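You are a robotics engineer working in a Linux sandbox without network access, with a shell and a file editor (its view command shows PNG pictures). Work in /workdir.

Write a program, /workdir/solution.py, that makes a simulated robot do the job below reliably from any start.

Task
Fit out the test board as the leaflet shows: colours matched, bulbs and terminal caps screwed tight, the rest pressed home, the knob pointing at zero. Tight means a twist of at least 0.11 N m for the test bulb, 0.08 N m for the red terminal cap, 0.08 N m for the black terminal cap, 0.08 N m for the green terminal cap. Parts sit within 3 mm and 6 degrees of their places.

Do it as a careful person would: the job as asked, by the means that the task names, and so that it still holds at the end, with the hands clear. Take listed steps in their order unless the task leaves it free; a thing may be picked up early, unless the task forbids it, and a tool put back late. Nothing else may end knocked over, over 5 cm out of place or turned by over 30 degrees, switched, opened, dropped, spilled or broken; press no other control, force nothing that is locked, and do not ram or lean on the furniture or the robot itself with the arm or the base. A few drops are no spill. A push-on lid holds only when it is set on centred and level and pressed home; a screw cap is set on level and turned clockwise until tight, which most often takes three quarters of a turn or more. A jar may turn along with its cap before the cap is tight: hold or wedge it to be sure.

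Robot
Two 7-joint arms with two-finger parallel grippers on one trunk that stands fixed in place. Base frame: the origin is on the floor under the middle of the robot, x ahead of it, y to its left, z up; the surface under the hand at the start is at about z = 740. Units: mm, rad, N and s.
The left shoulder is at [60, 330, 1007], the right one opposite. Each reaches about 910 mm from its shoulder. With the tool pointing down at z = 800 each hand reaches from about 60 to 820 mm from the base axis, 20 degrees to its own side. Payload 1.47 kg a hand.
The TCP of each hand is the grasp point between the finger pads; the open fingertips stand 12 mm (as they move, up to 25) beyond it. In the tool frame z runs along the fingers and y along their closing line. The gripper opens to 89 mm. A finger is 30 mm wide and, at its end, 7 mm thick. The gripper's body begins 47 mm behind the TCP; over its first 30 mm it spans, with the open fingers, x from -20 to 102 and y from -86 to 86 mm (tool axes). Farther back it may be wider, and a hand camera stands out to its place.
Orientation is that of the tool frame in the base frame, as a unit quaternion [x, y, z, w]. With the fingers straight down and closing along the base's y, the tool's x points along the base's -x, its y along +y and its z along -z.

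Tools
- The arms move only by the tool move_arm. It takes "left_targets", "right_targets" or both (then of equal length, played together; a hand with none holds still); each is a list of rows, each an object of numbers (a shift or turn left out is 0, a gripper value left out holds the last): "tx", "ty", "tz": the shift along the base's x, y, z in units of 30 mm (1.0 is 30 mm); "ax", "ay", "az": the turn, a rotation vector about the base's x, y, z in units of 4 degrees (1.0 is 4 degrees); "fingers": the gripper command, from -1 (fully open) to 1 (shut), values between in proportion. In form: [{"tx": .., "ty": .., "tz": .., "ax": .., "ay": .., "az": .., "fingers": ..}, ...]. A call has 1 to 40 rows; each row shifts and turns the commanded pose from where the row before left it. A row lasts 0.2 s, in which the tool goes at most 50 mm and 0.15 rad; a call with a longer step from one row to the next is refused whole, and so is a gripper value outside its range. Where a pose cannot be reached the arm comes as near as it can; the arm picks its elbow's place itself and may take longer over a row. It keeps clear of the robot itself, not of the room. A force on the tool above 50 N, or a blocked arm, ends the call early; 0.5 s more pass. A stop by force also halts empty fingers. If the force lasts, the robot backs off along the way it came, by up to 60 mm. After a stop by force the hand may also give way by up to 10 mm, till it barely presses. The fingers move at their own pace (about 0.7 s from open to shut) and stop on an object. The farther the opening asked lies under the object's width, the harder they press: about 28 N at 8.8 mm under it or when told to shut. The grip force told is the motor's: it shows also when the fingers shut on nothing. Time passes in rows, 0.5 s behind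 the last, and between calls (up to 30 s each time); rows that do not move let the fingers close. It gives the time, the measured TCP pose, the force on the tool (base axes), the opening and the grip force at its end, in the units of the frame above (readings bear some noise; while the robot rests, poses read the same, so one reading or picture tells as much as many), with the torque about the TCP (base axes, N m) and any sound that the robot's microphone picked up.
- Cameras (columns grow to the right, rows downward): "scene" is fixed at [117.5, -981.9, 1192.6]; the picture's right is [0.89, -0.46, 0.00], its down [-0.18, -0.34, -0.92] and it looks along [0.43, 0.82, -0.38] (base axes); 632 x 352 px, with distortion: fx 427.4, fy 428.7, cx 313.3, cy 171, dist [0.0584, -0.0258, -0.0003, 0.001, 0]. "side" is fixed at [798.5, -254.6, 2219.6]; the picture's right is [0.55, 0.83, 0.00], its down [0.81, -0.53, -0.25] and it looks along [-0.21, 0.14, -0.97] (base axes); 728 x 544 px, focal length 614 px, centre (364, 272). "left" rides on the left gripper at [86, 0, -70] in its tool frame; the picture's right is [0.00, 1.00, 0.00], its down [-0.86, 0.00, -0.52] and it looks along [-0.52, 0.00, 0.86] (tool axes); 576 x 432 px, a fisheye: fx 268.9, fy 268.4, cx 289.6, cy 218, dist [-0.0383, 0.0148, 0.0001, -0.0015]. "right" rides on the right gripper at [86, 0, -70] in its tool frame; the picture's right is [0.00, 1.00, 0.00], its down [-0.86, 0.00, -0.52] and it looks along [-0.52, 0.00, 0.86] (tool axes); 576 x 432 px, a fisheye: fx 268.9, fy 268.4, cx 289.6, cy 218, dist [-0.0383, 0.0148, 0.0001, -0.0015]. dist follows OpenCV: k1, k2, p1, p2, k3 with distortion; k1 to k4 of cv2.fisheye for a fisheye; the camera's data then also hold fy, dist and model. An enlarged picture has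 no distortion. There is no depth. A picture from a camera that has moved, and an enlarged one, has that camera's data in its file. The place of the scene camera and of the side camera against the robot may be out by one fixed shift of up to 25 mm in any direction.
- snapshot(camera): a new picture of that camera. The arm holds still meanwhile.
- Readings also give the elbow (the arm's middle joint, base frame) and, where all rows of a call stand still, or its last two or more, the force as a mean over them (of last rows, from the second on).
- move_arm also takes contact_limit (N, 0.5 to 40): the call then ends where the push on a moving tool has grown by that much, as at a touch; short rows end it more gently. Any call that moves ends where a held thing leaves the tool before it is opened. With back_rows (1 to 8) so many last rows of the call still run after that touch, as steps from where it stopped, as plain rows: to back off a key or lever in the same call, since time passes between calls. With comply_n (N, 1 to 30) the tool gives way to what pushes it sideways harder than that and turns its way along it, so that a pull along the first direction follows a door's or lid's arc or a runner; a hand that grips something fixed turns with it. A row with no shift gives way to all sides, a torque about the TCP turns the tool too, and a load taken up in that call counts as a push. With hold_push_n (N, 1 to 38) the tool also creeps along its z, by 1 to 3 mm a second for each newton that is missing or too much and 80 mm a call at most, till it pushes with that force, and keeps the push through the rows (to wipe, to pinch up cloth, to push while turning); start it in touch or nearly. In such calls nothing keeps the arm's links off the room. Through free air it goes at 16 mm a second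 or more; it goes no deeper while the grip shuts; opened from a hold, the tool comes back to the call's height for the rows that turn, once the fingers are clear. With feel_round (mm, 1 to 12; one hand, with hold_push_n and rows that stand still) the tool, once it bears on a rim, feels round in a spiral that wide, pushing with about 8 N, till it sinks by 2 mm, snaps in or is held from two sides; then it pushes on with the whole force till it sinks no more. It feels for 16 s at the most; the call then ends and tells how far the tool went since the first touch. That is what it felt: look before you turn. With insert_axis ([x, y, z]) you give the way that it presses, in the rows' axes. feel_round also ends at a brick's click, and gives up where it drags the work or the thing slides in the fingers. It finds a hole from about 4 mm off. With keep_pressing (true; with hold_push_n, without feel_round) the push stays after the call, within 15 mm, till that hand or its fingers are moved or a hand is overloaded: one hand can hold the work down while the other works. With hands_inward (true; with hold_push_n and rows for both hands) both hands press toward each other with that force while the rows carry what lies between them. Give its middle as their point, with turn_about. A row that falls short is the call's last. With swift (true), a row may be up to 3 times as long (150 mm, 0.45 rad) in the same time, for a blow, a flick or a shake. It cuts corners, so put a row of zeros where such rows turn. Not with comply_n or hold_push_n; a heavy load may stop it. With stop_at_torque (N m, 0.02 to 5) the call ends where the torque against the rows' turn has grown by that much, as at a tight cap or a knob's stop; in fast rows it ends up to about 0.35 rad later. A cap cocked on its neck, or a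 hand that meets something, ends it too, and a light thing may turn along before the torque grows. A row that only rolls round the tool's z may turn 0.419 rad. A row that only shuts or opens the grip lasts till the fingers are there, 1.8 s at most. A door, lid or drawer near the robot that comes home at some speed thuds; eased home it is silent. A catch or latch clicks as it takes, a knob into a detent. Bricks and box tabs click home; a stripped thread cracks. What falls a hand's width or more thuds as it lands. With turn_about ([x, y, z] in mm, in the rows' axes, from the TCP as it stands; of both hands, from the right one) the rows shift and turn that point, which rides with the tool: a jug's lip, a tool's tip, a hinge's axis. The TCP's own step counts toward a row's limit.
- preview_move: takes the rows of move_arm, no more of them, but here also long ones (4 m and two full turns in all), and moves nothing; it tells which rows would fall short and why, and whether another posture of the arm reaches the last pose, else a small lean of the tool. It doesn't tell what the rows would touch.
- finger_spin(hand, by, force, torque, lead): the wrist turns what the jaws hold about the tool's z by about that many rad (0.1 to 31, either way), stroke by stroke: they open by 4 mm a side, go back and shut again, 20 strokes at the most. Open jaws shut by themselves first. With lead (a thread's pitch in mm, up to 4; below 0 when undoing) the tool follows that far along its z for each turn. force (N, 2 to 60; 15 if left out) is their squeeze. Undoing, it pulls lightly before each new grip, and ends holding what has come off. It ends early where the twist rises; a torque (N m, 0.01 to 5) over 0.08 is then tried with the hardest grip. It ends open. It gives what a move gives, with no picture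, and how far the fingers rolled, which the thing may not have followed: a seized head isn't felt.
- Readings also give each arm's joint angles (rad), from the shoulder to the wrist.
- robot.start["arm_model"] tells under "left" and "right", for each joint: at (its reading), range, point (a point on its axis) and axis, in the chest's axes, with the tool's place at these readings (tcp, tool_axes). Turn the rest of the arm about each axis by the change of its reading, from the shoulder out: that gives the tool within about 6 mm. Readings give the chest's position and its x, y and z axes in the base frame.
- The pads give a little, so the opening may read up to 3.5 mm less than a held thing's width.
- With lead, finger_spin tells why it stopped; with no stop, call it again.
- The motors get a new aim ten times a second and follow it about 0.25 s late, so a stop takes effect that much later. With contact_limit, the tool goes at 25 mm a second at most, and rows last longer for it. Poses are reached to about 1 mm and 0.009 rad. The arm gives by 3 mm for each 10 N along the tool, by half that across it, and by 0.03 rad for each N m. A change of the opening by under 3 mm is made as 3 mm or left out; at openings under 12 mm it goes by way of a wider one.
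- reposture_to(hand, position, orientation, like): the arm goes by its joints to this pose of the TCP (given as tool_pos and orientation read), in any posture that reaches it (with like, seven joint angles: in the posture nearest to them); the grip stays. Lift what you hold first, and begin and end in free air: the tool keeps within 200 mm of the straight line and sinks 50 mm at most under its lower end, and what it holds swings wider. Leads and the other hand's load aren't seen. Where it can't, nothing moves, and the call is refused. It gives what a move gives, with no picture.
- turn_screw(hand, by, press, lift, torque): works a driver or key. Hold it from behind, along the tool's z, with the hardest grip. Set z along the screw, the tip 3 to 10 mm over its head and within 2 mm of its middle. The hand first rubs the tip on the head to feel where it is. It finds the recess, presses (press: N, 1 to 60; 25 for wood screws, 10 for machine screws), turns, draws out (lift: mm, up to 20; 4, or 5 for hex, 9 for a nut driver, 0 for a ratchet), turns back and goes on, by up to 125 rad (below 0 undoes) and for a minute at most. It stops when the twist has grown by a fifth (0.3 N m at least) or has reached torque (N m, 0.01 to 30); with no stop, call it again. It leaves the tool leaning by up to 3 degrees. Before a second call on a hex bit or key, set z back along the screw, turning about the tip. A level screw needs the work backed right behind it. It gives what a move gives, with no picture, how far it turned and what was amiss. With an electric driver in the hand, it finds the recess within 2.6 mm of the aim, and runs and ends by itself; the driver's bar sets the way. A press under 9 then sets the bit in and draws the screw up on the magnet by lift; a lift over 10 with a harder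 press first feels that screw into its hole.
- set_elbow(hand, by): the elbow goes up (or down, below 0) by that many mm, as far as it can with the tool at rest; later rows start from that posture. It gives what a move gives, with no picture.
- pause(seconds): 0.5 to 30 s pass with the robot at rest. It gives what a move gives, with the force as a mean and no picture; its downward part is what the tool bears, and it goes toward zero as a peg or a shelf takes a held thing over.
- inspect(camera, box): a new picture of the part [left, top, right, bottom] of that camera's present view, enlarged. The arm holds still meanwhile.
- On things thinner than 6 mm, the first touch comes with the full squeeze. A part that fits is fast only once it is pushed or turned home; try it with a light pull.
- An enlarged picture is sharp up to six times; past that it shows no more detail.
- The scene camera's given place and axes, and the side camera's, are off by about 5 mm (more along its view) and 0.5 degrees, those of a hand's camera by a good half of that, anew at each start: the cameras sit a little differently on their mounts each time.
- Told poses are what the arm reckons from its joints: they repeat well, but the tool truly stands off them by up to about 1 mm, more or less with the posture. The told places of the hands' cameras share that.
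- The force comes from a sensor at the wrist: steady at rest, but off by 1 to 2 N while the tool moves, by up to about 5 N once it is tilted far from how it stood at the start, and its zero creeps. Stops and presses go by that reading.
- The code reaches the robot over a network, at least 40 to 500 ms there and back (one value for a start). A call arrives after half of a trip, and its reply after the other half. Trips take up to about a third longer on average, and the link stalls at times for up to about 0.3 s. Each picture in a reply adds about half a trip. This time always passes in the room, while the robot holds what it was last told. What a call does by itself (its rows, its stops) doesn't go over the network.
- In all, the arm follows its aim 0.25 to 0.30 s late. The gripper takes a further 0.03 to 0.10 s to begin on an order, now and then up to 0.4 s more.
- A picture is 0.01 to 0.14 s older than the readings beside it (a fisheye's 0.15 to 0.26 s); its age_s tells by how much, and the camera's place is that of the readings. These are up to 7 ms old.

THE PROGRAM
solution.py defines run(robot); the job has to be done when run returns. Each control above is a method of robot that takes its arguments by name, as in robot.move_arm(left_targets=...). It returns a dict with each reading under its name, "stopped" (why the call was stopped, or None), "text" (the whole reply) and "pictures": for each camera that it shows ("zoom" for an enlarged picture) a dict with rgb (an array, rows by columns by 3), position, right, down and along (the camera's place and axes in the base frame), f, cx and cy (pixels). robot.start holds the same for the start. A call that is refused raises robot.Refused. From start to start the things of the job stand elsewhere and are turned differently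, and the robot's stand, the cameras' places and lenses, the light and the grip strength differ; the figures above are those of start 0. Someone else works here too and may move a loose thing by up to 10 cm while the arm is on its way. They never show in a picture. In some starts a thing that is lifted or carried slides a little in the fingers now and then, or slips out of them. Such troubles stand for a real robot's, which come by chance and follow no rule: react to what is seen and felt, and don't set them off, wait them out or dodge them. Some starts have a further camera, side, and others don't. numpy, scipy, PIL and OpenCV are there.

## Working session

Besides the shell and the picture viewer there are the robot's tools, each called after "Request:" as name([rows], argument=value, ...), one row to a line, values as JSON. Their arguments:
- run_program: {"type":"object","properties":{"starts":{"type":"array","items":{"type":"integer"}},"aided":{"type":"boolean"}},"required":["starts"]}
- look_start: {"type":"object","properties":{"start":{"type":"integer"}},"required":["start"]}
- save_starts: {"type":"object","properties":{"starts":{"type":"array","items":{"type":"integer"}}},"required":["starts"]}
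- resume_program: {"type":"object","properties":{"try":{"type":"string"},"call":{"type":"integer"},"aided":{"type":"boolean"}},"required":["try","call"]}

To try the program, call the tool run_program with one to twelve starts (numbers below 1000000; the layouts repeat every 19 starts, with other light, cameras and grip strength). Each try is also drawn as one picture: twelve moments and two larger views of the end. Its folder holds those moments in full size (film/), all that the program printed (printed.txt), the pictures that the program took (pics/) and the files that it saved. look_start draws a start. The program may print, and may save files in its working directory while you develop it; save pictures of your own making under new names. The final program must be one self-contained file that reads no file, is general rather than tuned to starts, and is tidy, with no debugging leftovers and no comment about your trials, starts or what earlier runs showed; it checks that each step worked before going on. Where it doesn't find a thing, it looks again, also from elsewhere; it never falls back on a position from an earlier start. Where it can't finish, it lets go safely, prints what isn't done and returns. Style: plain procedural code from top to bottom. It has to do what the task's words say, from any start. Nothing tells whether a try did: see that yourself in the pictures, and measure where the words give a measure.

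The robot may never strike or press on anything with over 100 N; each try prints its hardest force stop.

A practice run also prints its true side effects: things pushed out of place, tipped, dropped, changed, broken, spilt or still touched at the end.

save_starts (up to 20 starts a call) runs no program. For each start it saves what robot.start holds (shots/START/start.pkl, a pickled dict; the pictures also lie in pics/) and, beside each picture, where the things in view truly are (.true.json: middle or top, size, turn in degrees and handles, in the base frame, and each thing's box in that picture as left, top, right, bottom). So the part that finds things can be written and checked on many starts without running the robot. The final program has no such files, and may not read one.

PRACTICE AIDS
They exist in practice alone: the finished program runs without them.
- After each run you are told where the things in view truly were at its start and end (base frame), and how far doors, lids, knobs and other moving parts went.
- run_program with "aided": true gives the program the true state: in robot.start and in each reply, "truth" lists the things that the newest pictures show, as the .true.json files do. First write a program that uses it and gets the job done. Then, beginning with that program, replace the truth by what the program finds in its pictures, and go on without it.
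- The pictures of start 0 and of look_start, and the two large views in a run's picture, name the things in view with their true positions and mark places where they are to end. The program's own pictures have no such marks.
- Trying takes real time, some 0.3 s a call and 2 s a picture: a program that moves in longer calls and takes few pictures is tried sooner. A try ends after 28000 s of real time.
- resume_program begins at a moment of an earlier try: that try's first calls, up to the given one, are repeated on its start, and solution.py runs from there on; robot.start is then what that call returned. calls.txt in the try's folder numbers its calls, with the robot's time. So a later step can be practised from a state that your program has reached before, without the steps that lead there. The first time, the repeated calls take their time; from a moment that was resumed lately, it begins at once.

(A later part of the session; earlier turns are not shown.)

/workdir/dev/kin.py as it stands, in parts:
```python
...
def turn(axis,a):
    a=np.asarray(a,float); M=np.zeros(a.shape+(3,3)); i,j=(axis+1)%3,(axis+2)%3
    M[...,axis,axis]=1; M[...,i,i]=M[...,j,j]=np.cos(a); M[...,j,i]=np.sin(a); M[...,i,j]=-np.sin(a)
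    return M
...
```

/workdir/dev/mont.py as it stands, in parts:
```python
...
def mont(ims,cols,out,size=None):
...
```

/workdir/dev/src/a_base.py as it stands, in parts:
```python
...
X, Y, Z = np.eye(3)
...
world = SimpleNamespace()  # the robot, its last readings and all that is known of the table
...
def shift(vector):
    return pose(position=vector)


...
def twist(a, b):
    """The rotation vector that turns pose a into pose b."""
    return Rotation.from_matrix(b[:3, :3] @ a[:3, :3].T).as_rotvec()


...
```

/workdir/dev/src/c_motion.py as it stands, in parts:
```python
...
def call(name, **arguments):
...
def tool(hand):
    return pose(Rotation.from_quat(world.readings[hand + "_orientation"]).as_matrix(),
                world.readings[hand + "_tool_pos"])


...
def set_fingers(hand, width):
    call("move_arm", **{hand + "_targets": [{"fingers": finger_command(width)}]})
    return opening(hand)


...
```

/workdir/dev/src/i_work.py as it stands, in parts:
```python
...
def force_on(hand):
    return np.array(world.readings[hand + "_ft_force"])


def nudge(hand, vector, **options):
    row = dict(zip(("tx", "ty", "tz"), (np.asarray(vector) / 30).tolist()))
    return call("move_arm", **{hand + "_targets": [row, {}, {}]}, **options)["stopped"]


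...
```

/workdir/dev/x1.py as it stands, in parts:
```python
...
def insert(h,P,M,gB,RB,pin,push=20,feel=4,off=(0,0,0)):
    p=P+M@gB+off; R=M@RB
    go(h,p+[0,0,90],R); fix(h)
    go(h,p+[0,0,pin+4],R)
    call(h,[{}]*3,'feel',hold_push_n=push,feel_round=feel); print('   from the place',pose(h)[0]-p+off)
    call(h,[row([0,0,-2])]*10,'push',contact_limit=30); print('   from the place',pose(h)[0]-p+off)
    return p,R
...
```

```bash
cd /workdir && sed -n 160,175p dev/src/b_shapes.py; sed -n 1,112p dev/src/c_motion.py; cat dev/mont.py; ls runs/025_start71/pics | grep png | awk -F_ '$1>=70 && $1<=250' | tr '\n' ' '
```

```text
# The board and what stands on it, each body with its colour.
BOARD_BODIES = ([("cream", box((-114, 114), (-184, 184), (-BOARD_HEIGHT, 0)))]
                + [(colour, box((50, 98), (-44, 4), (0, 12))) for colour in ("black", "white")]
                + [("white", box((-11, 11), (183 * side, 207 * side), (-BOARD_HEIGHT, -26))) for side in (-1, 1)]
                + [("white", box((-96, -40), (y - 9, y + 9), (0, 16))) for y in COLUMNS]
                + [("white", box((42, 102), (y - 15, y + 15), (0, 18))) for y in (-90, -145)]
                + [(colour, lathe([(radius, 0), (radius, height)], y) + x * X) for colour, x, y, radius, height in
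                   [("black", 6, y, 17, 14) for y in COLUMNS]
                   + [(colour, 74, y, r, 27.5) for y in (140, 60) for colour, r in (("white", 22), ("orange", 15))]
                   + [("white", -8, -94, 4, 15), ("white", 12, -156, 6, 11.5), ("white", -26, -156, 6, 11.5)]
                   + [(kind.colour, *seat[:2, 3], *size) for kind, seat in STEPS for size in
                      {"capacitor": [(22, 0.1)], "lens": [(13, 0.1)], "cap": [(11, 10), (3, 21.5)]}.get(kind.family, ())]])


# ---------------------------------------------------------------- keeping clear of things

CELL = 2.0
MAP_CORNER = np.array([0.0, -900])
MAP_SHAPE = (620, 900)
ROOMY = 12  # clearance for travelling
ARM_RADIUS = 70


def cells(points):
    index = ((np.asarray(points)[..., :2] - MAP_CORNER) / CELL).round().astype(int)
    return np.clip(index[..., 0], 0, MAP_SHAPE[0] - 1), np.clip(index[..., 1], 0, MAP_SHAPE[1] - 1)


def redraw(without=()):
    """Renews the map of heights from the fixtures and from the parts that are not in a hand."""
    heights = world.fixtures.copy()
    for part in world.parts:
        if part.pose is not None and not any(part is other for other in without):
            points = apply(part.pose, part.kind.points)
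            np.maximum.at(heights, cells(points), points[:, 2])
    world.heights = {0: heights}


def heights(margin):
    """The map of heights with every thing grown by a margin; fingers may graze the bare table."""
    if margin not in world.heights:
        size = 2 * int(margin / CELL) + 1
        kernel = cv2.getStructuringElement(cv2.MORPH_ELLIPSE if margin <= ROOMY else cv2.MORPH_RECT, (size, size))
        grown = cv2.dilate(world.heights[0], kernel)
        world.heights[margin] = grown + margin * ((grown > world.table + 0.5) | (margin >= ROOMY))
    return world.heights[margin]


def free(points, margin):
    return (points[:, 2] > heights(margin)[cells(points)]).all()


def outline(hand, width=None):
    """Points of a hand and of what it holds, in the tool frame."""
    points = hand_points(round(max(opening(hand), 0) if width is None else width))
    part = world.held[hand]
    return points if part is None else np.vstack([points, apply(part.grip[hand], part.kind.points[::4])])


def arm_points(hand, place, q):
    """Points along the middle of an arm, from its foot to its flange."""
    joints = [SHOULDER[hand] - 260 * Z, SHOULDER[hand], *elbow_and_wrist(hand, q), apply(place, -190 * Z)]
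    return np.vstack([np.linspace(a, b, 6) for a, b in zip(joints, joints[1:])])


def fits(hand, place, q, points, margin):
    """Whether hand and arm keep off the table's things and off the arm's own foot."""
    arm, hand_in_base = arm_points(hand, place, q), apply(place, points)
    return (free(hand_in_base, margin) and free(arm[12:], ARM_RADIUS)
            and cdist(hand_in_base[::12], arm[:12]).min() > ARM_RADIUS + 25)


def gap_between_arms(first, second):
    """Each of the two is given as the points of its hand and the points along its arm."""
    return min(cdist(first[0], second[0]).min(), cdist(first[0], second[1]).min() - ARM_RADIUS,
               cdist(first[1], second[0]).min() - ARM_RADIUS, cdist(first[1], second[1]).min() - 2 * ARM_RADIUS)


def limb(hand, place, q, points):
    return apply(place, points[::12]), arm_points(hand, place, q)


# ---------------------------------------------------------------- moving

def call(name, **arguments):
    try:
        reply = getattr(world.robot, name)(**arguments)
    except world.robot.Refused as refusal:
        log("refused", name, refusal)  #DBG
        raise Setback(f"{name} was refused: {refusal}") from None
    if "left_tool_pos" in reply:
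        world.readings = reply
    for line in re.findall(r"heard:(.*)", reply["text"]):
        world.sounds += re.findall(r"[a-z]+", line)
    record(name, arguments, reply)  #DBG
    return reply


def tool(hand):
    return pose(Rotation.from_quat(world.readings[hand + "_orientation"]).as_matrix(),
                world.readings[hand + "_tool_pos"])


def joints(hand):
    return np.array(world.readings[hand + "_joint angles"])


def opening(hand):
    return world.readings[hand + "_width"]


def finger_command(width):
    return float(np.clip(1 - 2 * width / OPEN, -1, 1))


def set_fingers(hand, width):
    call("move_arm", **{hand + "_targets": [{"fingers": finger_command(width)}]})
    return opening(hand)


def between(start, goal, step):
    """Poses on the straight way to a goal, no more than a step or a row's turn apart."""
    distance, angle = apart(start, goal)
    swing = twist(start, goal)
import sys,pickle,cv2,numpy as np,glob,os
def last(): return sorted(glob.glob('/workdir/runs/*'))[-1]
def mont(ims,cols,out,size=None):
    ims=[np.ascontiguousarray(i) for i in ims]
    if size: ims=[cv2.resize(i,(size,int(size*i.shape[0]/i.shape[1])),interpolation=cv2.INTER_AREA) for i in ims]
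    h=max(i.shape[0] for i in ims); w=max(i.shape[1] for i in ims)
    rows=(len(ims)+cols-1)//cols
    M=np.zeros((h*rows,w*cols,3),np.uint8)
    for k,i in enumerate(ims): M[k//cols*h:k//cols*h+i.shape[0],k%cols*w:k%cols*w+i.shape[1]]=i if i.ndim==3 else i[...,None]
    cv2.imwrite(out,M[:,:,::-1])
073_zoom.png 076_zoom.png 080_zoom.png 082_zoom.png 085_zoom.png 087_zoom.png 099_zoom.png 105_zoom.png 107_zoom.png 110_zoom.png 118_zoom.png 128_zoom.png 138_zoom.png 146_zoom.png 161_zoom.png 164_zoom.png 169_zoom.png 178_zoom.png 186_zoom.png 188_zoom.png 190_zoom.png 198_zoom.png 214_zoom.png 216_zoom.png 218_zoom.png 226_zoom.png 233_zoom.png 235_zoom.png 238_zoom.png 246_zoom.png 
```

```bash
cd /workdir && python3 -c "
import cv2,numpy as np,sys
sys.path.insert(0,'dev')
from mont import mont
names=['004','009','011','014','082','085','087','105','107','110','118','128','138','146','161','164']
ims=[]
for n in names:
    im=cv2.imread(f'runs/025_start71/pics/{n}_zoom.png')[:,:,::-1].copy()
    cv2.putText(im,n,(10,40),0,1.2,(255,255,0),2)
    ims.append(im)
mont(ims,4,'pics/a.png',380)
"; sed -n 74,130p runs/025_start71/calls.txt | cut -c1-100 | head -30
```

```text
74 155.7 s move_arm
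75 157.1 s move_arm
76 158.4 s move_arm
77 160.9 s reposture_to
78 161.1 s inspect
79 164.4 s move_arm
80 165.8 s move_arm
81 167.2 s move_arm
82 169.1 s reposture_to
83 169.3 s inspect
84 171.6 s move_arm
85 171.9 s inspect
86 173.8 s move_arm
87 174.0 s inspect
88 180.7 s reposture_to
89 182.5 s reposture_to
90 187.2 s move_arm
91 188.5 s move_arm
92 189.9 s move_arm
93 192.8 s reposture_to
94 193.0 s inspect
95 195.5 s move_arm
96 196.9 s move_arm
97 199.1 s reposture_to
98 201.0 s reposture_to
99 205.6 s move_arm
100 207.0 s move_arm
101 211.5 s reposture_to
102 211.7 s inspect
103 214.2 s move_arm
```

View /workdir/pics/a.png

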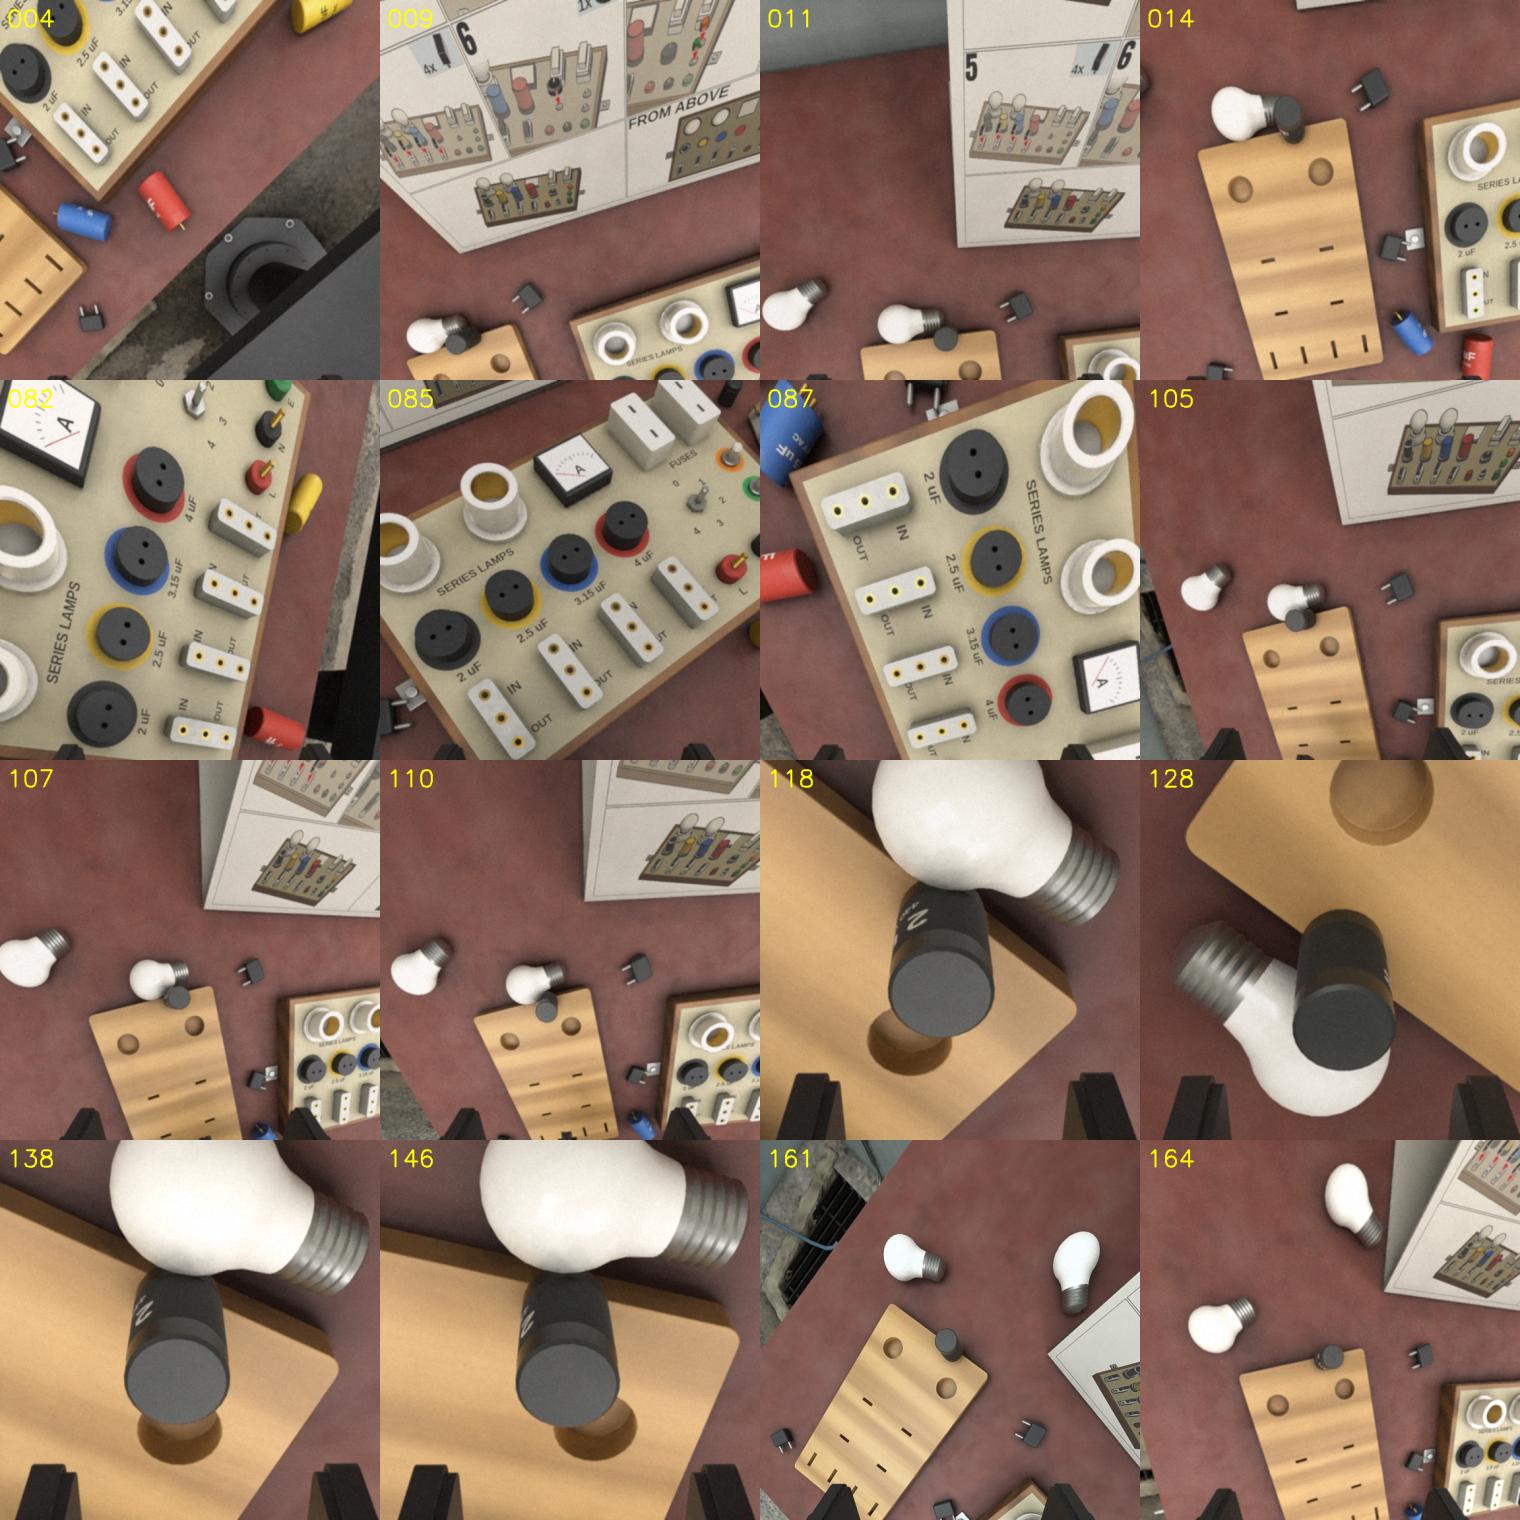

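```bash
cd /workdir && sed -n 114,124p runs/025_start71/calls.txt; cat dev/build.py; cat > dev/e7.py <<'EOF'


def show(tag):
    r = world.readings
    print(tag, "L", tool("left")[:3, 3], "F", r["left_ft_force"], "T", r["left_ft_torque"], "w", r["left_width"], "R", tool("right")[:3, 3], "F", r["right_ft_force"], world.sounds)


def run(robot):
    world.robot, world.readings, world.sounds = robot, robot.start, []
    world.mount = world.mount_error = None
    show("start")
    nudge("right", -10 * Z)
    set_fingers("left", 0)
    show("shut")
    for k in range(4):
        s = nudge("left", 5 * Z)
        show("pull %s" % s)
    for k in range(2):
        call("pause", seconds=10)
        show("wait")
    call("snapshot", camera="right")
    for way in (1, 1, 1, -1, -1, -1, -1, -1, -1, 1, 1, 1):
        s = call("move_arm", left_targets=[{"az": 2 * way}] * 2 + [{}, {}])["stopped"]
        show("twist %d %s" % (way, s))
    call("snapshot", camera="right")
    call("snapshot", camera="left")
EOF
python3 dev/build.py dev/e7.py
```

```text
114 236.8 s move_arm
115 241.0 s move_arm
116 242.4 s move_arm
117 243.9 s move_arm
118 244.2 s inspect
119 249.1 s move_arm
120 250.5 s move_arm
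121 252.7 s move_arm
122 254.0 s move_arm
123 255.6 s move_arm
124 258.1 s move_arm
import sys,glob,re
final='final' in sys.argv
s=''.join(open(f).read() for f in sorted(glob.glob('/workdir/dev/src/*.py')))
if final: s=''.join(l for l in s.splitlines(True) if '#DBG' not in l)
else:
    for a in sys.argv[1:]: s+='\n\n'+open(a).read()
    s+=open('/workdir/dev/dbg.py').read()
open('/workdir/solution.py','w').write(s)
compile(s,'solution.py','exec'); print(len(s.splitlines()),'lines')
2311 lines
```

Request:
resume_program(try="025_start71", call=119)

```text
start 71: the program ran to its end; ended at 300 s after 23 calls; force stops 0; side effects: tb block is still touched; picture: runs/026_start71/film.png
truly, at the start (base frame, mm): test bulb middle [718.0, 431.0, 759.0], turned 6.0 degrees; test bulb middle [679.0, 300.0, 758.0], turned -49.0 degrees; fuse carrier middle [652.0, -396.0, 754.0], turned -126.0 degrees; fuse carrier middle [561.0, -314.0, 752.0], turned -115.0 degrees; black capacitor middle [661.0, 255.0, 776.0], turned -160.0 degrees; shorting link middle [518.0, 167.0, 746.0], turned -114.0 degrees; yellow capacitor middle [382.0, -159.0, 753.0], turned 72.0 degrees; shorting link middle [680.0, 175.0, 746.0], turned 110.0 degrees; blue capacitor middle [415.0, 161.0, 755.0], turned -151.0 degrees; shorting link middle [333.0, 246.0, 746.0], turned -36.0 degrees; red capacitor middle [358.0, 79.0, 756.0], turned -7.0 degrees; shorting link middle [395.0, 420.0, 746.0], turned -110.0 degrees; regulator knob middle [561.0, -407.0, 749.0], turned -61.0 degrees; orange lens middle [608.0, -517.0, 748.0], turned -158.0 degrees; green lens middle [472.0, -593.0, 748.0], turned 92.0 degrees; red terminal cap middle [476.0, -266.0, 749.0], turned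 6.0 degrees
truly, at the end (base frame, mm): test bulb middle [718.0, 431.0, 759.0], turned 6.0 degrees; test bulb middle [727.0, 306.0, 759.0], turned -6.0 degrees; fuse carrier middle [652.0, -396.0, 754.0], turned -126.0 degrees; fuse carrier middle [561.0, -314.0, 752.0], turned -115.0 degrees; black capacitor middle [665.0, 313.0, 776.0], turned -149.0 degrees; shorting link middle [518.0, 167.0, 746.0], turned -114.0 degrees; yellow capacitor middle [382.0, -159.0, 753.0], turned 72.0 degrees; shorting link middle [680.0, 175.0, 746.0], turned 110.0 degrees; blue capacitor middle [415.0, 161.0, 755.0], turned -151.0 degrees; shorting link middle [333.0, 246.0, 746.0], turned -36.0 degrees; red capacitor middle [358.0, 79.0, 756.0], turned -7.0 degrees; shorting link middle [395.0, 420.0, 746.0], turned -110.0 degrees; regulator knob middle [561.0, -407.0, 749.0], turned -61.0 degrees; orange lens middle [608.0, -517.0, 748.0], turned -158.0 degrees; green lens middle [472.0, -593.0, 748.0], turned 92.0 degrees; red terminal cap middle [476.0, -266.0, 749.0], turned 6.0 degrees

shut L [661.5 308.8 809.6] F [1.0, 3.1, 0.9] T [0.03, 0.03, 0.23] w 24.9 R [543.2 284.4 785.3] F [-7.6, -9.5, 24.5] []
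pull None L [660.9 309.1 810. ] F [4.5, 2.3, -6.7] T [0.09, -0.04, 0.21] w 24.9 R [543.3 284.5 785.3] F [-7.6, -9.5, 24.8] []
pull None L [659.8 308.9 810.2] F [4.4, 1.5, -12.4] T [0.06, -0.18, 0.19] w 24.9 R [543.3 284.7 785.3] F [-7.6, -9.5, 24.7] []
pull None L [658.8 310.4 811.8] F [5.8, 2.7, -17.7] T [0.1, -0.15, 0.13] w 24.9 R [543.7 285.8 785.8] F [-7.0, -7.7, 24.5] []
pull None L [657.3 310.4 815. ] F [3.9, 3.1, -18.2] T [0.14, -0.09, 0.04] w 24.9 R [543.6 285.9 786.6] F [-6.7, -6.9, 24.9] []
wait L [658.5 309.8 820.9] F [-1.4, 3.1, -11.7] T [0.18, 0.16, 0.22] w 24.9 R [544.1 285.9 785.2] F [-5.3, -5.6, 23.3] []
wait L [658.6 309.7 821.9] F [-2.0, 2.9, -9.8] T [0.23, 0.17, 0.23] w 24.9 R [544.1 285.9 785.2] F [-5.1, -5.5, 23.2] []
twist 1 None L [660.9 308.  826.5] F [-1.1, 1.3, -5.6] T [-0.04, 0.05, 0.25] w 24.9 R [544.9 285.8 785.5] F [-4.3, -5.0, 22.7] []
twist 1 stopped in row 4 (left hand): the held thing left the tool; the commanded pose is now the measured one L [662.  307.7 830.7] F [0.4, 0.6, 0.4] T [-0.06, 0.06, 0.03] w 0.0 R [544.7 285.8 785.6] F [0.3, -0.3, -0.3] []
twist 1 None L [662.3 308.2 830.6] F [0.3, 0.6, 0.0] T [-0.09, 0.04, 0.01] w 0.0 R [545.1 286.  785.6] F [-0.2, -0.7, 0.1] []
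twist -1 None L [661.8 307.1 830.3] F [0.3, 0.6, 0.1] T [-0.11, 0.03, 0.02] w 0.0 R [545.1 286.  785.6] F [0.2, -0.3, -0.2] []
twist -1 None L [661.8 307.2 830.3] F [0.2, 0.4, -0.4] T [-0.07, 0.01, 0.02] w 0.0 R [545.1 286.  785.6] F [0.0, -0.6, -0.1] []
twist -1 None L [661.9 307.5 830.5] F [0.2, 0.1, -0.2] T [-0.02, 0.03, 0.02] w 0.0 R [545.1 286.  785.6] F [0.1, -0.5, -0.2] []
twist -1 None L [661.7 307.2 830.3] F [0.1, 0.2, 0.0] T [-0.05, 0.01, 0.02] w 0.0 R [545.1 286.  785.6] F [0.1, -0.5, -0.2] []
twist -1 None L [661.6 307.3 830.4] F [0.3, 0.5, 0.1] T [-0.09, 0.04, 0.02] w 0.0 R [545.1 286.  785.6] F [-0.1, -0.5, -0.1] []
twist -1 None L [661.6 307.5 830.6] F [0.2, 0.9, -0.1] T [-0.15, 0.01, 0.03] w 0.0 R [545.1 286.  785.6] F [-0.1, -0.4, -0.1] []
twist 1 None L [661.4 307.1 830.3] F [0.4, 0.3, -0.2] T [-0.05, 0.05, 0.03] w 0.0 R [545.1 286.1 785.6] F [0.0, -0.3, -0.1] []
twist 1 None L [661.3 307.1 830.3] F [0.2, 0.4, -0.1] T [-0.06, 0.02, 0.02] w 0.0 R [545.1 286.1 785.6] F [0.2, -0.2, 0.0] []
twist 1 None L [662.1 307.1 830.3] F [0.3, 0.3, 0.0] T [-0.05, 0.04, 0.03] w 0.0 R [545.1 286.  785.6] F [0.0, -0.3, 0.0] []
cpu 1
```

```bash
cd /workdir && cat > dev/e7.py <<'EOF'


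def show(tag):
    r = world.readings
    print(tag[:30], "L", tool("left")[:3, 3], "F", r["left_ft_force"], "T", r["left_ft_torque"], "w", r["left_width"], "R", tool("right")[:3, 3], "F", r["right_ft_force"], world.sounds)


def run(robot):
    world.robot, world.readings, world.sounds = robot, robot.start, []
    world.mount = world.mount_error = None
    print(tool("left")[:3, :3])
    nudge("right", -14 * Z)
    nudge("left", -5 * Z)
    set_fingers("left", 0)
    show("shut")
    pivot = np.r_[tool("left")[:2, 3] - 12 * Y[:2], 758]
    aim = tool("left")
    for k in range(10):
        new = shift(pivot) @ turn(X, 5) @ shift(-pivot) @ aim
        row = dict(zip(("tx", "ty", "tz", "ax", "ay", "az"), np.r_[(new - aim)[:3, 3] / 30, np.degrees(twist(aim, new)) / 4].tolist()))
        aim = new
        s = call("move_arm", left_targets=[row, {}, {}, {}, {}])["stopped"]
        show("tilt %d %s" % (k, s))
        if k % 3 == 0:
            call("snapshot", camera="left")
        if s:
            break
    call("snapshot", camera="right")
    call("snapshot", camera="left")
EOF
python3 dev/build.py dev/e7.py
```

```text
2314 lines
```

Request:
resume_program(try="025_start71", call=119)

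```text
start 71: the program ran to its end; ended at 273 s after 19 calls; force stops 0; side effects: tb block is still touched; tb capacitor black is still touched; picture: runs/027_start71/film.png
truly, at the start (base frame, mm): test bulb middle [718.0, 431.0, 759.0], turned 6.0 degrees; test bulb middle [679.0, 300.0, 758.0], turned -49.0 degrees; fuse carrier middle [652.0, -396.0, 754.0], turned -126.0 degrees; fuse carrier middle [561.0, -314.0, 752.0], turned -115.0 degrees; black capacitor middle [661.0, 255.0, 776.0], turned -160.0 degrees; shorting link middle [518.0, 167.0, 746.0], turned -114.0 degrees; yellow capacitor middle [382.0, -159.0, 753.0], turned 72.0 degrees; shorting link middle [680.0, 175.0, 746.0], turned 110.0 degrees; blue capacitor middle [415.0, 161.0, 755.0], turned -151.0 degrees; shorting link middle [333.0, 246.0, 746.0], turned -36.0 degrees; red capacitor middle [358.0, 79.0, 756.0], turned -7.0 degrees; shorting link middle [395.0, 420.0, 746.0], turned -110.0 degrees; regulator knob middle [561.0, -407.0, 749.0], turned -61.0 degrees; orange lens middle [608.0, -517.0, 748.0], turned -158.0 degrees; green lens middle [472.0, -593.0, 748.0], turned 92.0 degrees; red terminal cap middle [476.0, -266.0, 749.0], turned 6.0 degrees
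truly, at the end (base frame, mm): test bulb middle [718.0, 431.0, 759.0], turned 6.0 degrees; test bulb middle [717.0, 308.0, 759.0], turned -6.0 degrees; fuse carrier middle [652.0, -396.0, 754.0], turned -126.0 degrees; fuse carrier middle [561.0, -314.0, 752.0], turned -115.0 degrees; black capacitor middle [671.0, 306.0, 779.0], turned -150.0 degrees; yellow capacitor middle [382.0, -159.0, 753.0], turned 72.0 degrees; shorting link middle [680.0, 175.0, 746.0], turned 110.0 degrees; blue capacitor middle [415.0, 161.0, 755.0], turned -151.0 degrees; shorting link middle [333.0, 246.0, 746.0], turned -36.0 degrees; red capacitor middle [358.0, 79.0, 756.0], turned -7.0 degrees; shorting link middle [395.0, 420.0, 746.0], turned -110.0 degrees; regulator knob middle [561.0, -407.0, 749.0], turned -61.0 degrees; orange lens middle [608.0, -517.0, 748.0], turned -158.0 degrees; green lens middle [472.0, -593.0, 748.0], turned 92.0 degrees; red terminal cap middle [476.0, -266.0, 749.0], turned 6.0 degrees; black terminal cap middle [620.0, -312.0, 749.0], turned -89.0 degrees
[[ 0.91  0.41 -0.01]
 [ 0.41 -0.91 -0.02]
 [-0.02  0.01 -1.  ]]
shut L [659.8 314.6 803.8] F [-2.5, 6.4, 0.9] T [0.23, 0.33, 0.22] w 24.9 R [544.8 288.4 785.2] F [-2.9, -1.7, 25.6] []
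tilt 0 None L [661.4 309.  803.2] F [2.2, 5.0, -3.1] T [-0.3, -0.09, 0.1] w 25.2 R [546.6 286.5 785.2] F [-3.8, -4.5, 26.6] []
tilt 1 None L [661.8 304.8 805.4] F [0.4, 6.1, -1.5] T [-0.43, -0.15, 0.06] w 27.2 R [548.  285.2 785.4] F [-2.4, -5.7, 26.3] []
tilt 2 None L [662.1 301.2 807.7] F [-0.8, 6.8, 3.3] T [-0.21, 0.0, 0.11] w 28.0 R [548.5 284.7 785.4] F [-2.7, -7.4, 26.9] []
tilt 3 None L [662.4 298.6 808.5] F [-1.0, 7.1, 4.1] T [0.03, -0.01, 0.18] w 28.8 R [548.7 284.6 785.2] F [-1.7, -7.0, 26.2] []
tilt 4 None L [662.2 295.9 808.7] F [-0.9, 9.0, 5.2] T [-0.08, -0.04, 0.31] w 29.1 R [548.8 284.6 785.2] F [-1.8, -6.9, 26.3] []
tilt 5 None L [662.4 293.9 808.4] F [-1.1, 11.1, 6.8] T [-0.04, -0.09, 0.27] w 29.7 R [548.8 284.6 785.2] F [-1.9, -7.3, 26.2] []
tilt 6 None L [662.5 291.2 808.2] F [-3.1, 12.8, 9.7] T [-0.01, -0.05, 0.35] w 30.5 R [548.8 284.6 785.2] F [-1.8, -7.0, 26.2] []
tilt 7 None L [662.8 289.3 807.9] F [-1.3, 14.0, 9.6] T [-0.06, -0.14, 0.28] w 30.8 R [548.8 284.5 785.2] F [-1.9, -7.5, 26.3] []
tilt 8 None L [662.6 287.6 806.8] F [-5.2, 17.6, 12.4] T [-0.88, -0.1, 0.09] w 31.1 R [548.8 284.5 785.2] F [-1.7, -7.1, 25.9] []
tilt 9 None L [663.9 283.8 805.5] F [-1.7, 17.2, 13.7] T [-0.65, 0.01, 0.18] w 31.9 R [549.1 284.3 785.2] F [-1.4, -7.1, 25.9] []
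cpu 1
```

```bash
cd /workdir && cat > dev/pm.py <<'EOF'
import cv2,numpy as np,sys,glob,os
sys.path.insert(0,'/workdir/dev')
from mont import mont
run,size,cols=sys.argv[1],int(sys.argv[2]),int(sys.argv[3])
files=[f for f in sorted(glob.glob(f'/workdir/runs/{run}*/pics/*.png'),key=lambda f:int(os.path.basename(f).split('_')[0])) if len(sys.argv)==4 or str(int(os.path.basename(f).split('_')[0])) in sys.argv[4:]]
ims=[]
for f in files:
    im=cv2.imread(f)[:,:,::-1].copy()
    cv2.putText(im,os.path.basename(f)[:-4],(10,30),0,0.9,(255,255,0),2)
    ims.append(im)
mont(ims,cols,'/workdir/pics/a.png',size)
print(len(ims))
EOF
ls runs/027_start71/pics; python3 dev/pm.py 027 480 3
```

```text
154_left.json
154_left.png
159_left.json
159_left.png
163_left.json
163_left.png
168_left.json
168_left.png
169_right.json
169_right.png
170_left.json
170_left.png
6
```

View /workdir/pics/a.png

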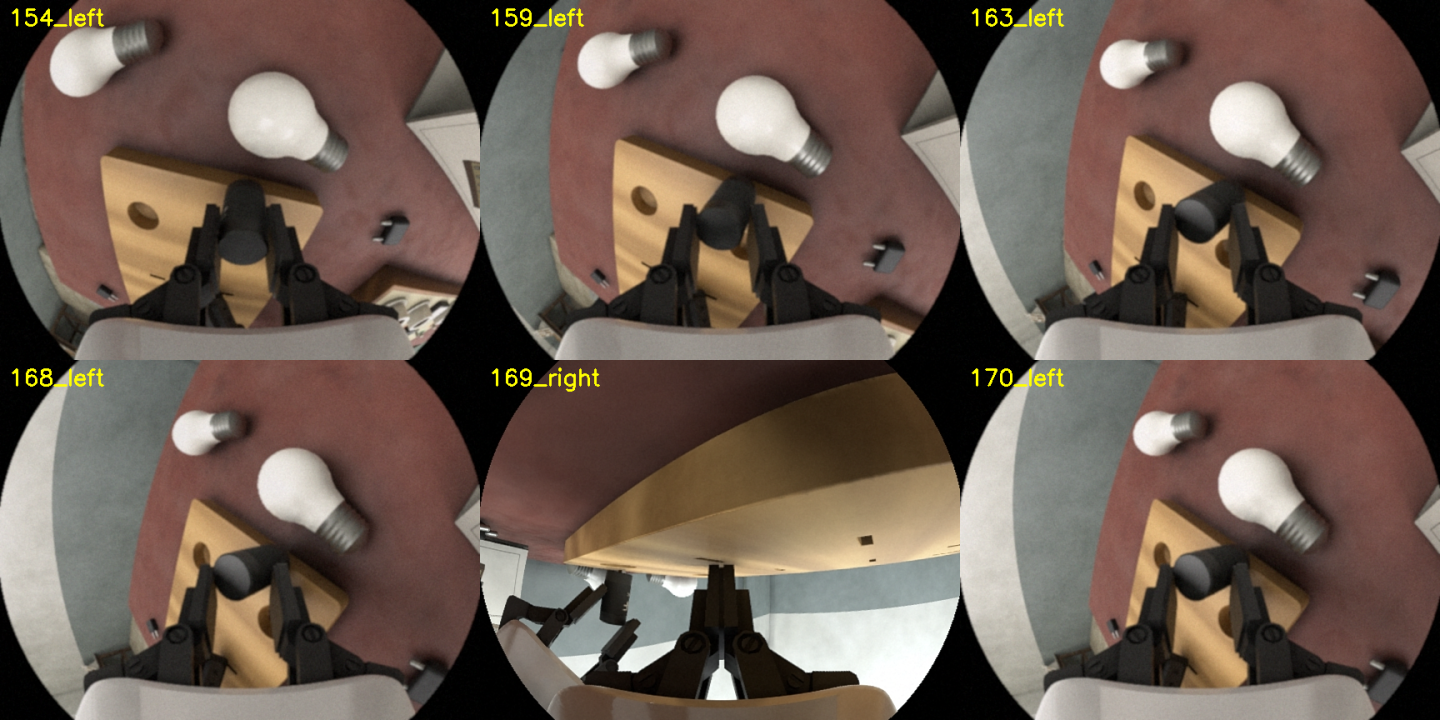

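```bash
cd /workdir && cat > dev/e7.py <<'EOF'


def show(tag):
    r = world.readings
    print(tag[:30], "L", tool("left")[:3, 3], "F", r["left_ft_force"], "T", r["left_ft_torque"], "w", r["left_width"], "R", tool("right")[:3, 3], "F", r["right_ft_force"], world.sounds)


def run(robot):
    world.robot, world.readings, world.sounds = robot, robot.start, []
    world.mount = world.mount_error = None
    nudge("right", -18 * Z)
    nudge("left", -5 * Z)
    set_fingers("left", 0)
    show("shut")
    zoom = lambda: call("inspect", camera="right", box=[125, 230, 205, 320])
    zoom()
    across = tool("left")[:3, 1]
    nudge("left", 6 * Z)
    for k in range(6):
        way = (-1) ** k
        for _ in range(2):
            s = nudge("left", way * 8 * across)
        show("push %d %s" % (k, s))
        call("pause", seconds=3)
        show("wait")
        zoom()
        nudge("left", -way * 16 * across)
        if s:
            break
    zoom()
    set_fingers("left", 40)
    zoom()
EOF
python3 dev/build.py dev/e7.py
```

```text
2317 lines
```

Request:
resume_program(try="025_start71", call=119)

```text
start 71: the program ran to its end; ended at 307 s after 38 calls; force stops 0; side effects: tb block is still touched; picture: runs/028_start71/film.png
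truly, at the start (base frame, mm): test bulb middle [718.0, 431.0, 759.0], turned 6.0 degrees; test bulb middle [679.0, 300.0, 758.0], turned -49.0 degrees; fuse carrier middle [652.0, -396.0, 754.0], turned -126.0 degrees; fuse carrier middle [561.0, -314.0, 752.0], turned -115.0 degrees; black capacitor middle [661.0, 255.0, 776.0], turned -160.0 degrees; shorting link middle [518.0, 167.0, 746.0], turned -114.0 degrees; yellow capacitor middle [382.0, -159.0, 753.0], turned 72.0 degrees; shorting link middle [680.0, 175.0, 746.0], turned 110.0 degrees; blue capacitor middle [415.0, 161.0, 755.0], turned -151.0 degrees; shorting link middle [333.0, 246.0, 746.0], turned -36.0 degrees; red capacitor middle [358.0, 79.0, 756.0], turned -7.0 degrees; shorting link middle [395.0, 420.0, 746.0], turned -110.0 degrees; regulator knob middle [561.0, -407.0, 749.0], turned -61.0 degrees; orange lens middle [608.0, -517.0, 748.0], turned -158.0 degrees; green lens middle [472.0, -593.0, 748.0], turned 92.0 degrees; red terminal cap middle [476.0, -266.0, 749.0], turned 6.0 degrees
truly, at the end (base frame, mm): test bulb middle [718.0, 431.0, 759.0], turned 6.0 degrees; test bulb middle [728.0, 306.0, 759.0], turned -6.0 degrees; fuse carrier middle [652.0, -396.0, 754.0], turned -126.0 degrees; fuse carrier middle [561.0, -314.0, 752.0], turned -115.0 degrees; black capacitor middle [668.0, 319.0, 778.0], turned -148.0 degrees; shorting link middle [518.0, 167.0, 746.0], turned -114.0 degrees; yellow capacitor middle [382.0, -159.0, 753.0], turned 72.0 degrees; shorting link middle [680.0, 175.0, 746.0], turned 110.0 degrees; blue capacitor middle [415.0, 161.0, 755.0], turned -151.0 degrees; shorting link middle [333.0, 246.0, 746.0], turned -36.0 degrees; red capacitor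 middle [358.0, 79.0, 756.0], turned -7.0 degrees; shorting link middle [395.0, 420.0, 746.0], turned -110.0 degrees; regulator knob middle [561.0, -407.0, 749.0], turned -61.0 degrees; orange lens middle [608.0, -517.0, 748.0], turned -158.0 degrees; green lens middle [472.0, -593.0, 748.0], turned 92.0 degrees; red terminal cap middle [476.0, -266.0, 749.0], turned 6.0 degrees
shut L [660.6 312.8 804. ] F [-1.6, 4.5, 0.6] T [0.21, 0.25, 0.24] w 24.9 R [548.6 288.4 785.1] F [0.5, -0.5, 27.5] []
push 0 None L [664.2 304.5 805.1] F [-5.5, 11.0, -2.8] T [0.29, 0.25, 0.23] w 24.9 R [551.3 284.4 785.1] F [0.1, -7.0, 28.9] []
wait L [664.6 304.2 805.8] F [-6.0, 11.3, -1.4] T [0.14, 0.2, 0.05] w 24.9 R [551.5 284.2 785.1] F [0.9, -6.0, 28.4] []
push 1 None L [656.4 315.5 806.9] F [8.5, -7.3, -8.9] T [-0.16, -0.22, 0.09] w 24.9 R [548.1 290.2 785.1] F [-0.2, 1.3, 27.2] []
wait L [656.1 315.6 807.2] F [7.5, -7.9, -7.7] T [-0.19, -0.16, 0.08] w 24.9 R [548.1 290.2 785.1] F [-0.2, 1.5, 27.0] []
push 2 None L [664.5 303.1 808. ] F [-7.8, 9.6, 0.5] T [0.28, 0.37, 0.2] w 24.9 R [552.  284.1 785.2] F [0.1, -8.1, 29.4] []
wait L [665.4 303.1 808.7] F [-7.0, 10.3, -0.4] T [0.16, 0.2, 0.09] w 24.9 R [552.  284.1 785.2] F [1.4, -6.5, 28.4] []
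push 3 None L [657.5 315.5 809.4] F [8.0, -8.1, -4.5] T [-0.22, -0.28, 0.07] w 24.9 R [548.3 290.1 785.2] F [0.9, 2.2, 26.7] []
wait L [657.1 315.4 809.5] F [7.2, -8.0, -3.9] T [-0.27, -0.23, 0.08] w 24.9 R [548.3 290.1 785.2] F [0.9, 2.4, 26.9] []
push 4 None L [665.1 303.6 809.7] F [-8.1, 9.1, 2.7] T [0.4, 0.38, 0.2] w 24.9 R [552.  284.5 785.3] F [1.2, -6.4, 29.0] []
wait L [666.2 303.8 810.2] F [-6.0, 10.5, 4.9] T [0.71, 0.31, 0.11] w 24.9 R [552.1 284.5 785.3] F [1.2, -6.2, 28.9] []
push 5 None L [657.8 315.  810.5] F [8.2, -7.8, -3.0] T [-0.25, -0.23, 0.1] w 24.9 R [548.6 290.  785.3] F [1.3, 2.3, 27.0] []
wait L [657.4 314.9 810.6] F [7.0, -8.0, -2.3] T [-0.25, -0.24, 0.1] w 24.9 R [548.6 290.  785.3] F [1.3, 2.4, 26.8] []
cpu 1
```

```bash
cd /workdir && python3 dev/pm.py 028 300 5
```

```text
9
```

View /workdir/pics/a.png

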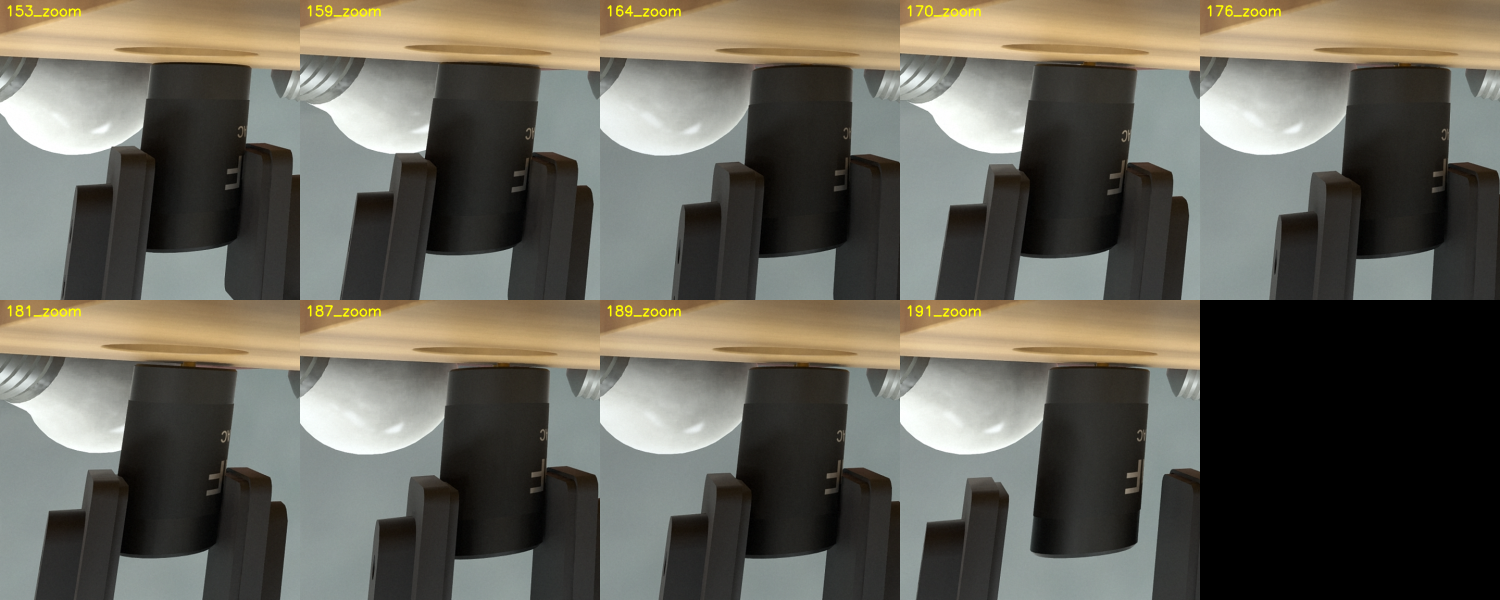

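```bash
cd /workdir && cat > dev/e7.py <<'EOF'


def show(tag):
    r = world.readings
    print(tag[:30], r["time"], "L", tool("left")[:3, 3], "F", r["left_ft_force"], "T", r["left_ft_torque"], "w", r["left_width"], "R", tool("right")[:3, 3], "F", r["right_ft_force"], world.sounds)


def run(robot):
    world.robot, world.readings, world.sounds = robot, robot.start, []
    world.mount = world.mount_error = None
    nudge("right", -18 * Z)
    nudge("left", -5 * Z)
    set_fingers("left", 0)
    show("shut")
    zoom = lambda: call("inspect", camera="right", box=[115, 230, 215, 330])
    zoom()
    across = tool("left")[:3, 1]
    for k in range(8):
        lift = np.clip(0.85 * (force_on("left")[2] + 8), 0, 6)
        steps = [lift * Z] + [way * 18 * across for way in (1, 0, 0, -1, -1, 0, 0, 1) * 4] + [0 * Z] * 3
        s = call("move_arm", left_targets=[dict(zip(("tx", "ty", "tz"), (v / 30).tolist())) for v in steps])["stopped"]
        show("rock %d %s" % (k, s))
        zoom()
        if s:
            break
EOF
python3 dev/build.py dev/e7.py
```

```text
2310 lines
```

Request:
resume_program(try="025_start71", call=119)

```text
start 71: the program ran to its end; ended at 320 s after 20 calls; force stops 0; side effects: tb block is still touched; tb capacitor black is still touched; picture: runs/029_start71/film.png
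truly, at the start (base frame, mm): test bulb middle [718.0, 431.0, 759.0], turned 6.0 degrees; test bulb middle [679.0, 300.0, 758.0], turned -49.0 degrees; fuse carrier middle [652.0, -396.0, 754.0], turned -126.0 degrees; fuse carrier middle [561.0, -314.0, 752.0], turned -115.0 degrees; black capacitor middle [661.0, 255.0, 776.0], turned -160.0 degrees; shorting link middle [518.0, 167.0, 746.0], turned -114.0 degrees; yellow capacitor middle [382.0, -159.0, 753.0], turned 72.0 degrees; shorting link middle [680.0, 175.0, 746.0], turned 110.0 degrees; blue capacitor middle [415.0, 161.0, 755.0], turned -151.0 degrees; shorting link middle [333.0, 246.0, 746.0], turned -36.0 degrees; red capacitor middle [358.0, 79.0, 756.0], turned -7.0 degrees; shorting link middle [395.0, 420.0, 746.0], turned -110.0 degrees; regulator knob middle [561.0, -407.0, 749.0], turned -61.0 degrees; orange lens middle [608.0, -517.0, 748.0], turned -158.0 degrees; green lens middle [472.0, -593.0, 748.0], turned 92.0 degrees; red terminal cap middle [476.0, -266.0, 749.0], turned 6.0 degrees
truly, at the end (base frame, mm): test bulb middle [718.0, 431.0, 759.0], turned 6.0 degrees; test bulb middle [728.0, 306.0, 759.0], turned -6.0 degrees; fuse carrier middle [652.0, -396.0, 754.0], turned -126.0 degrees; fuse carrier middle [561.0, -314.0, 752.0], turned -115.0 degrees; black capacitor middle [667.0, 312.0, 781.0], turned -161.0 degrees; shorting link middle [518.0, 167.0, 746.0], turned -114.0 degrees; yellow capacitor middle [382.0, -159.0, 753.0], turned 72.0 degrees; shorting link middle [680.0, 175.0, 746.0], turned 110.0 degrees; blue capacitor middle [415.0, 161.0, 755.0], turned -151.0 degrees; shorting link middle [333.0, 246.0, 746.0], turned -36.0 degrees; red capacitor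 middle [358.0, 79.0, 756.0], turned -7.0 degrees; shorting link middle [395.0, 420.0, 746.0], turned -110.0 degrees; regulator knob middle [561.0, -407.0, 749.0], turned -61.0 degrees; orange lens middle [608.0, -517.0, 748.0], turned -158.0 degrees; green lens middle [472.0, -593.0, 748.0], turned 92.0 degrees; red terminal cap middle [476.0, -266.0, 749.0], turned 6.0 degrees
shut 253.2 L [660.6 312.8 804. ] F [-1.6, 4.5, 0.6] T [0.21, 0.25, 0.24] w 24.9 R [548.6 288.4 785.1] F [0.5, -0.5, 27.5] []
rock 0 None 261.5 L [659.7 309.5 805.6] F [-1.1, 3.0, -9.6] T [0.01, 0.15, 0.11] w 24.9 R [548.7 288.2 785.1] F [-0.4, -1.7, 28.1] []
rock 1 None 270.0 L [659.2 308.7 807.3] F [-1.6, 0.8, -14.9] T [-0.04, 0.25, 0.09] w 24.9 R [548.1 288.7 785.1] F [-1.1, -1.5, 28.3] []
rock 2 None 278.3 L [659.4 308.5 810.3] F [-3.6, 0.6, -10.5] T [-0.14, 0.25, -0.08] w 24.9 R [549.2 287.8 785.4] F [-0.2, -1.7, 28.1] []
rock 3 None 286.7 L [661.2 309.9 811.8] F [-2.3, 1.9, -3.3] T [-0.1, 0.2, -0.08] w 24.9 R [550.5 287.5 785.1] F [1.8, -1.2, 27.4] []
rock 4 None 295.0 L [659.7 310.1 814.7] F [-3.0, 1.2, -4.4] T [-0.04, 0.23, -0.11] w 24.9 R [550.7 287.9 785.1] F [2.2, 0.0, 27.1] []
rock 5 None 303.3 L [661.7 310.6 821. ] F [-0.7, 3.2, 1.5] T [0.04, 0.1, -0.11] w 24.9 R [549.7 287.9 785.1] F [0.5, -1.6, 27.7] []
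rock 6 None 311.6 L [661.9 308.1 824.7] F [2.6, -0.2, -2.9] T [-0.14, -0.13, -0.18] w 24.9 R [547.2 290.6 785.2] F [-1.2, 1.2, 27.6] []
rock 7 None 320.0 L [661.5 308.4 828.7] F [0.6, 1.5, -2.4] T [-0.09, -0.02, -0.18] w 24.9 R [547.2 290.7 785.2] F [-0.9, 1.2, 27.4] []
cpu 1
```

```bash
cd /workdir && python3 dev/pm.py 029 300 5
```

```text
9
```

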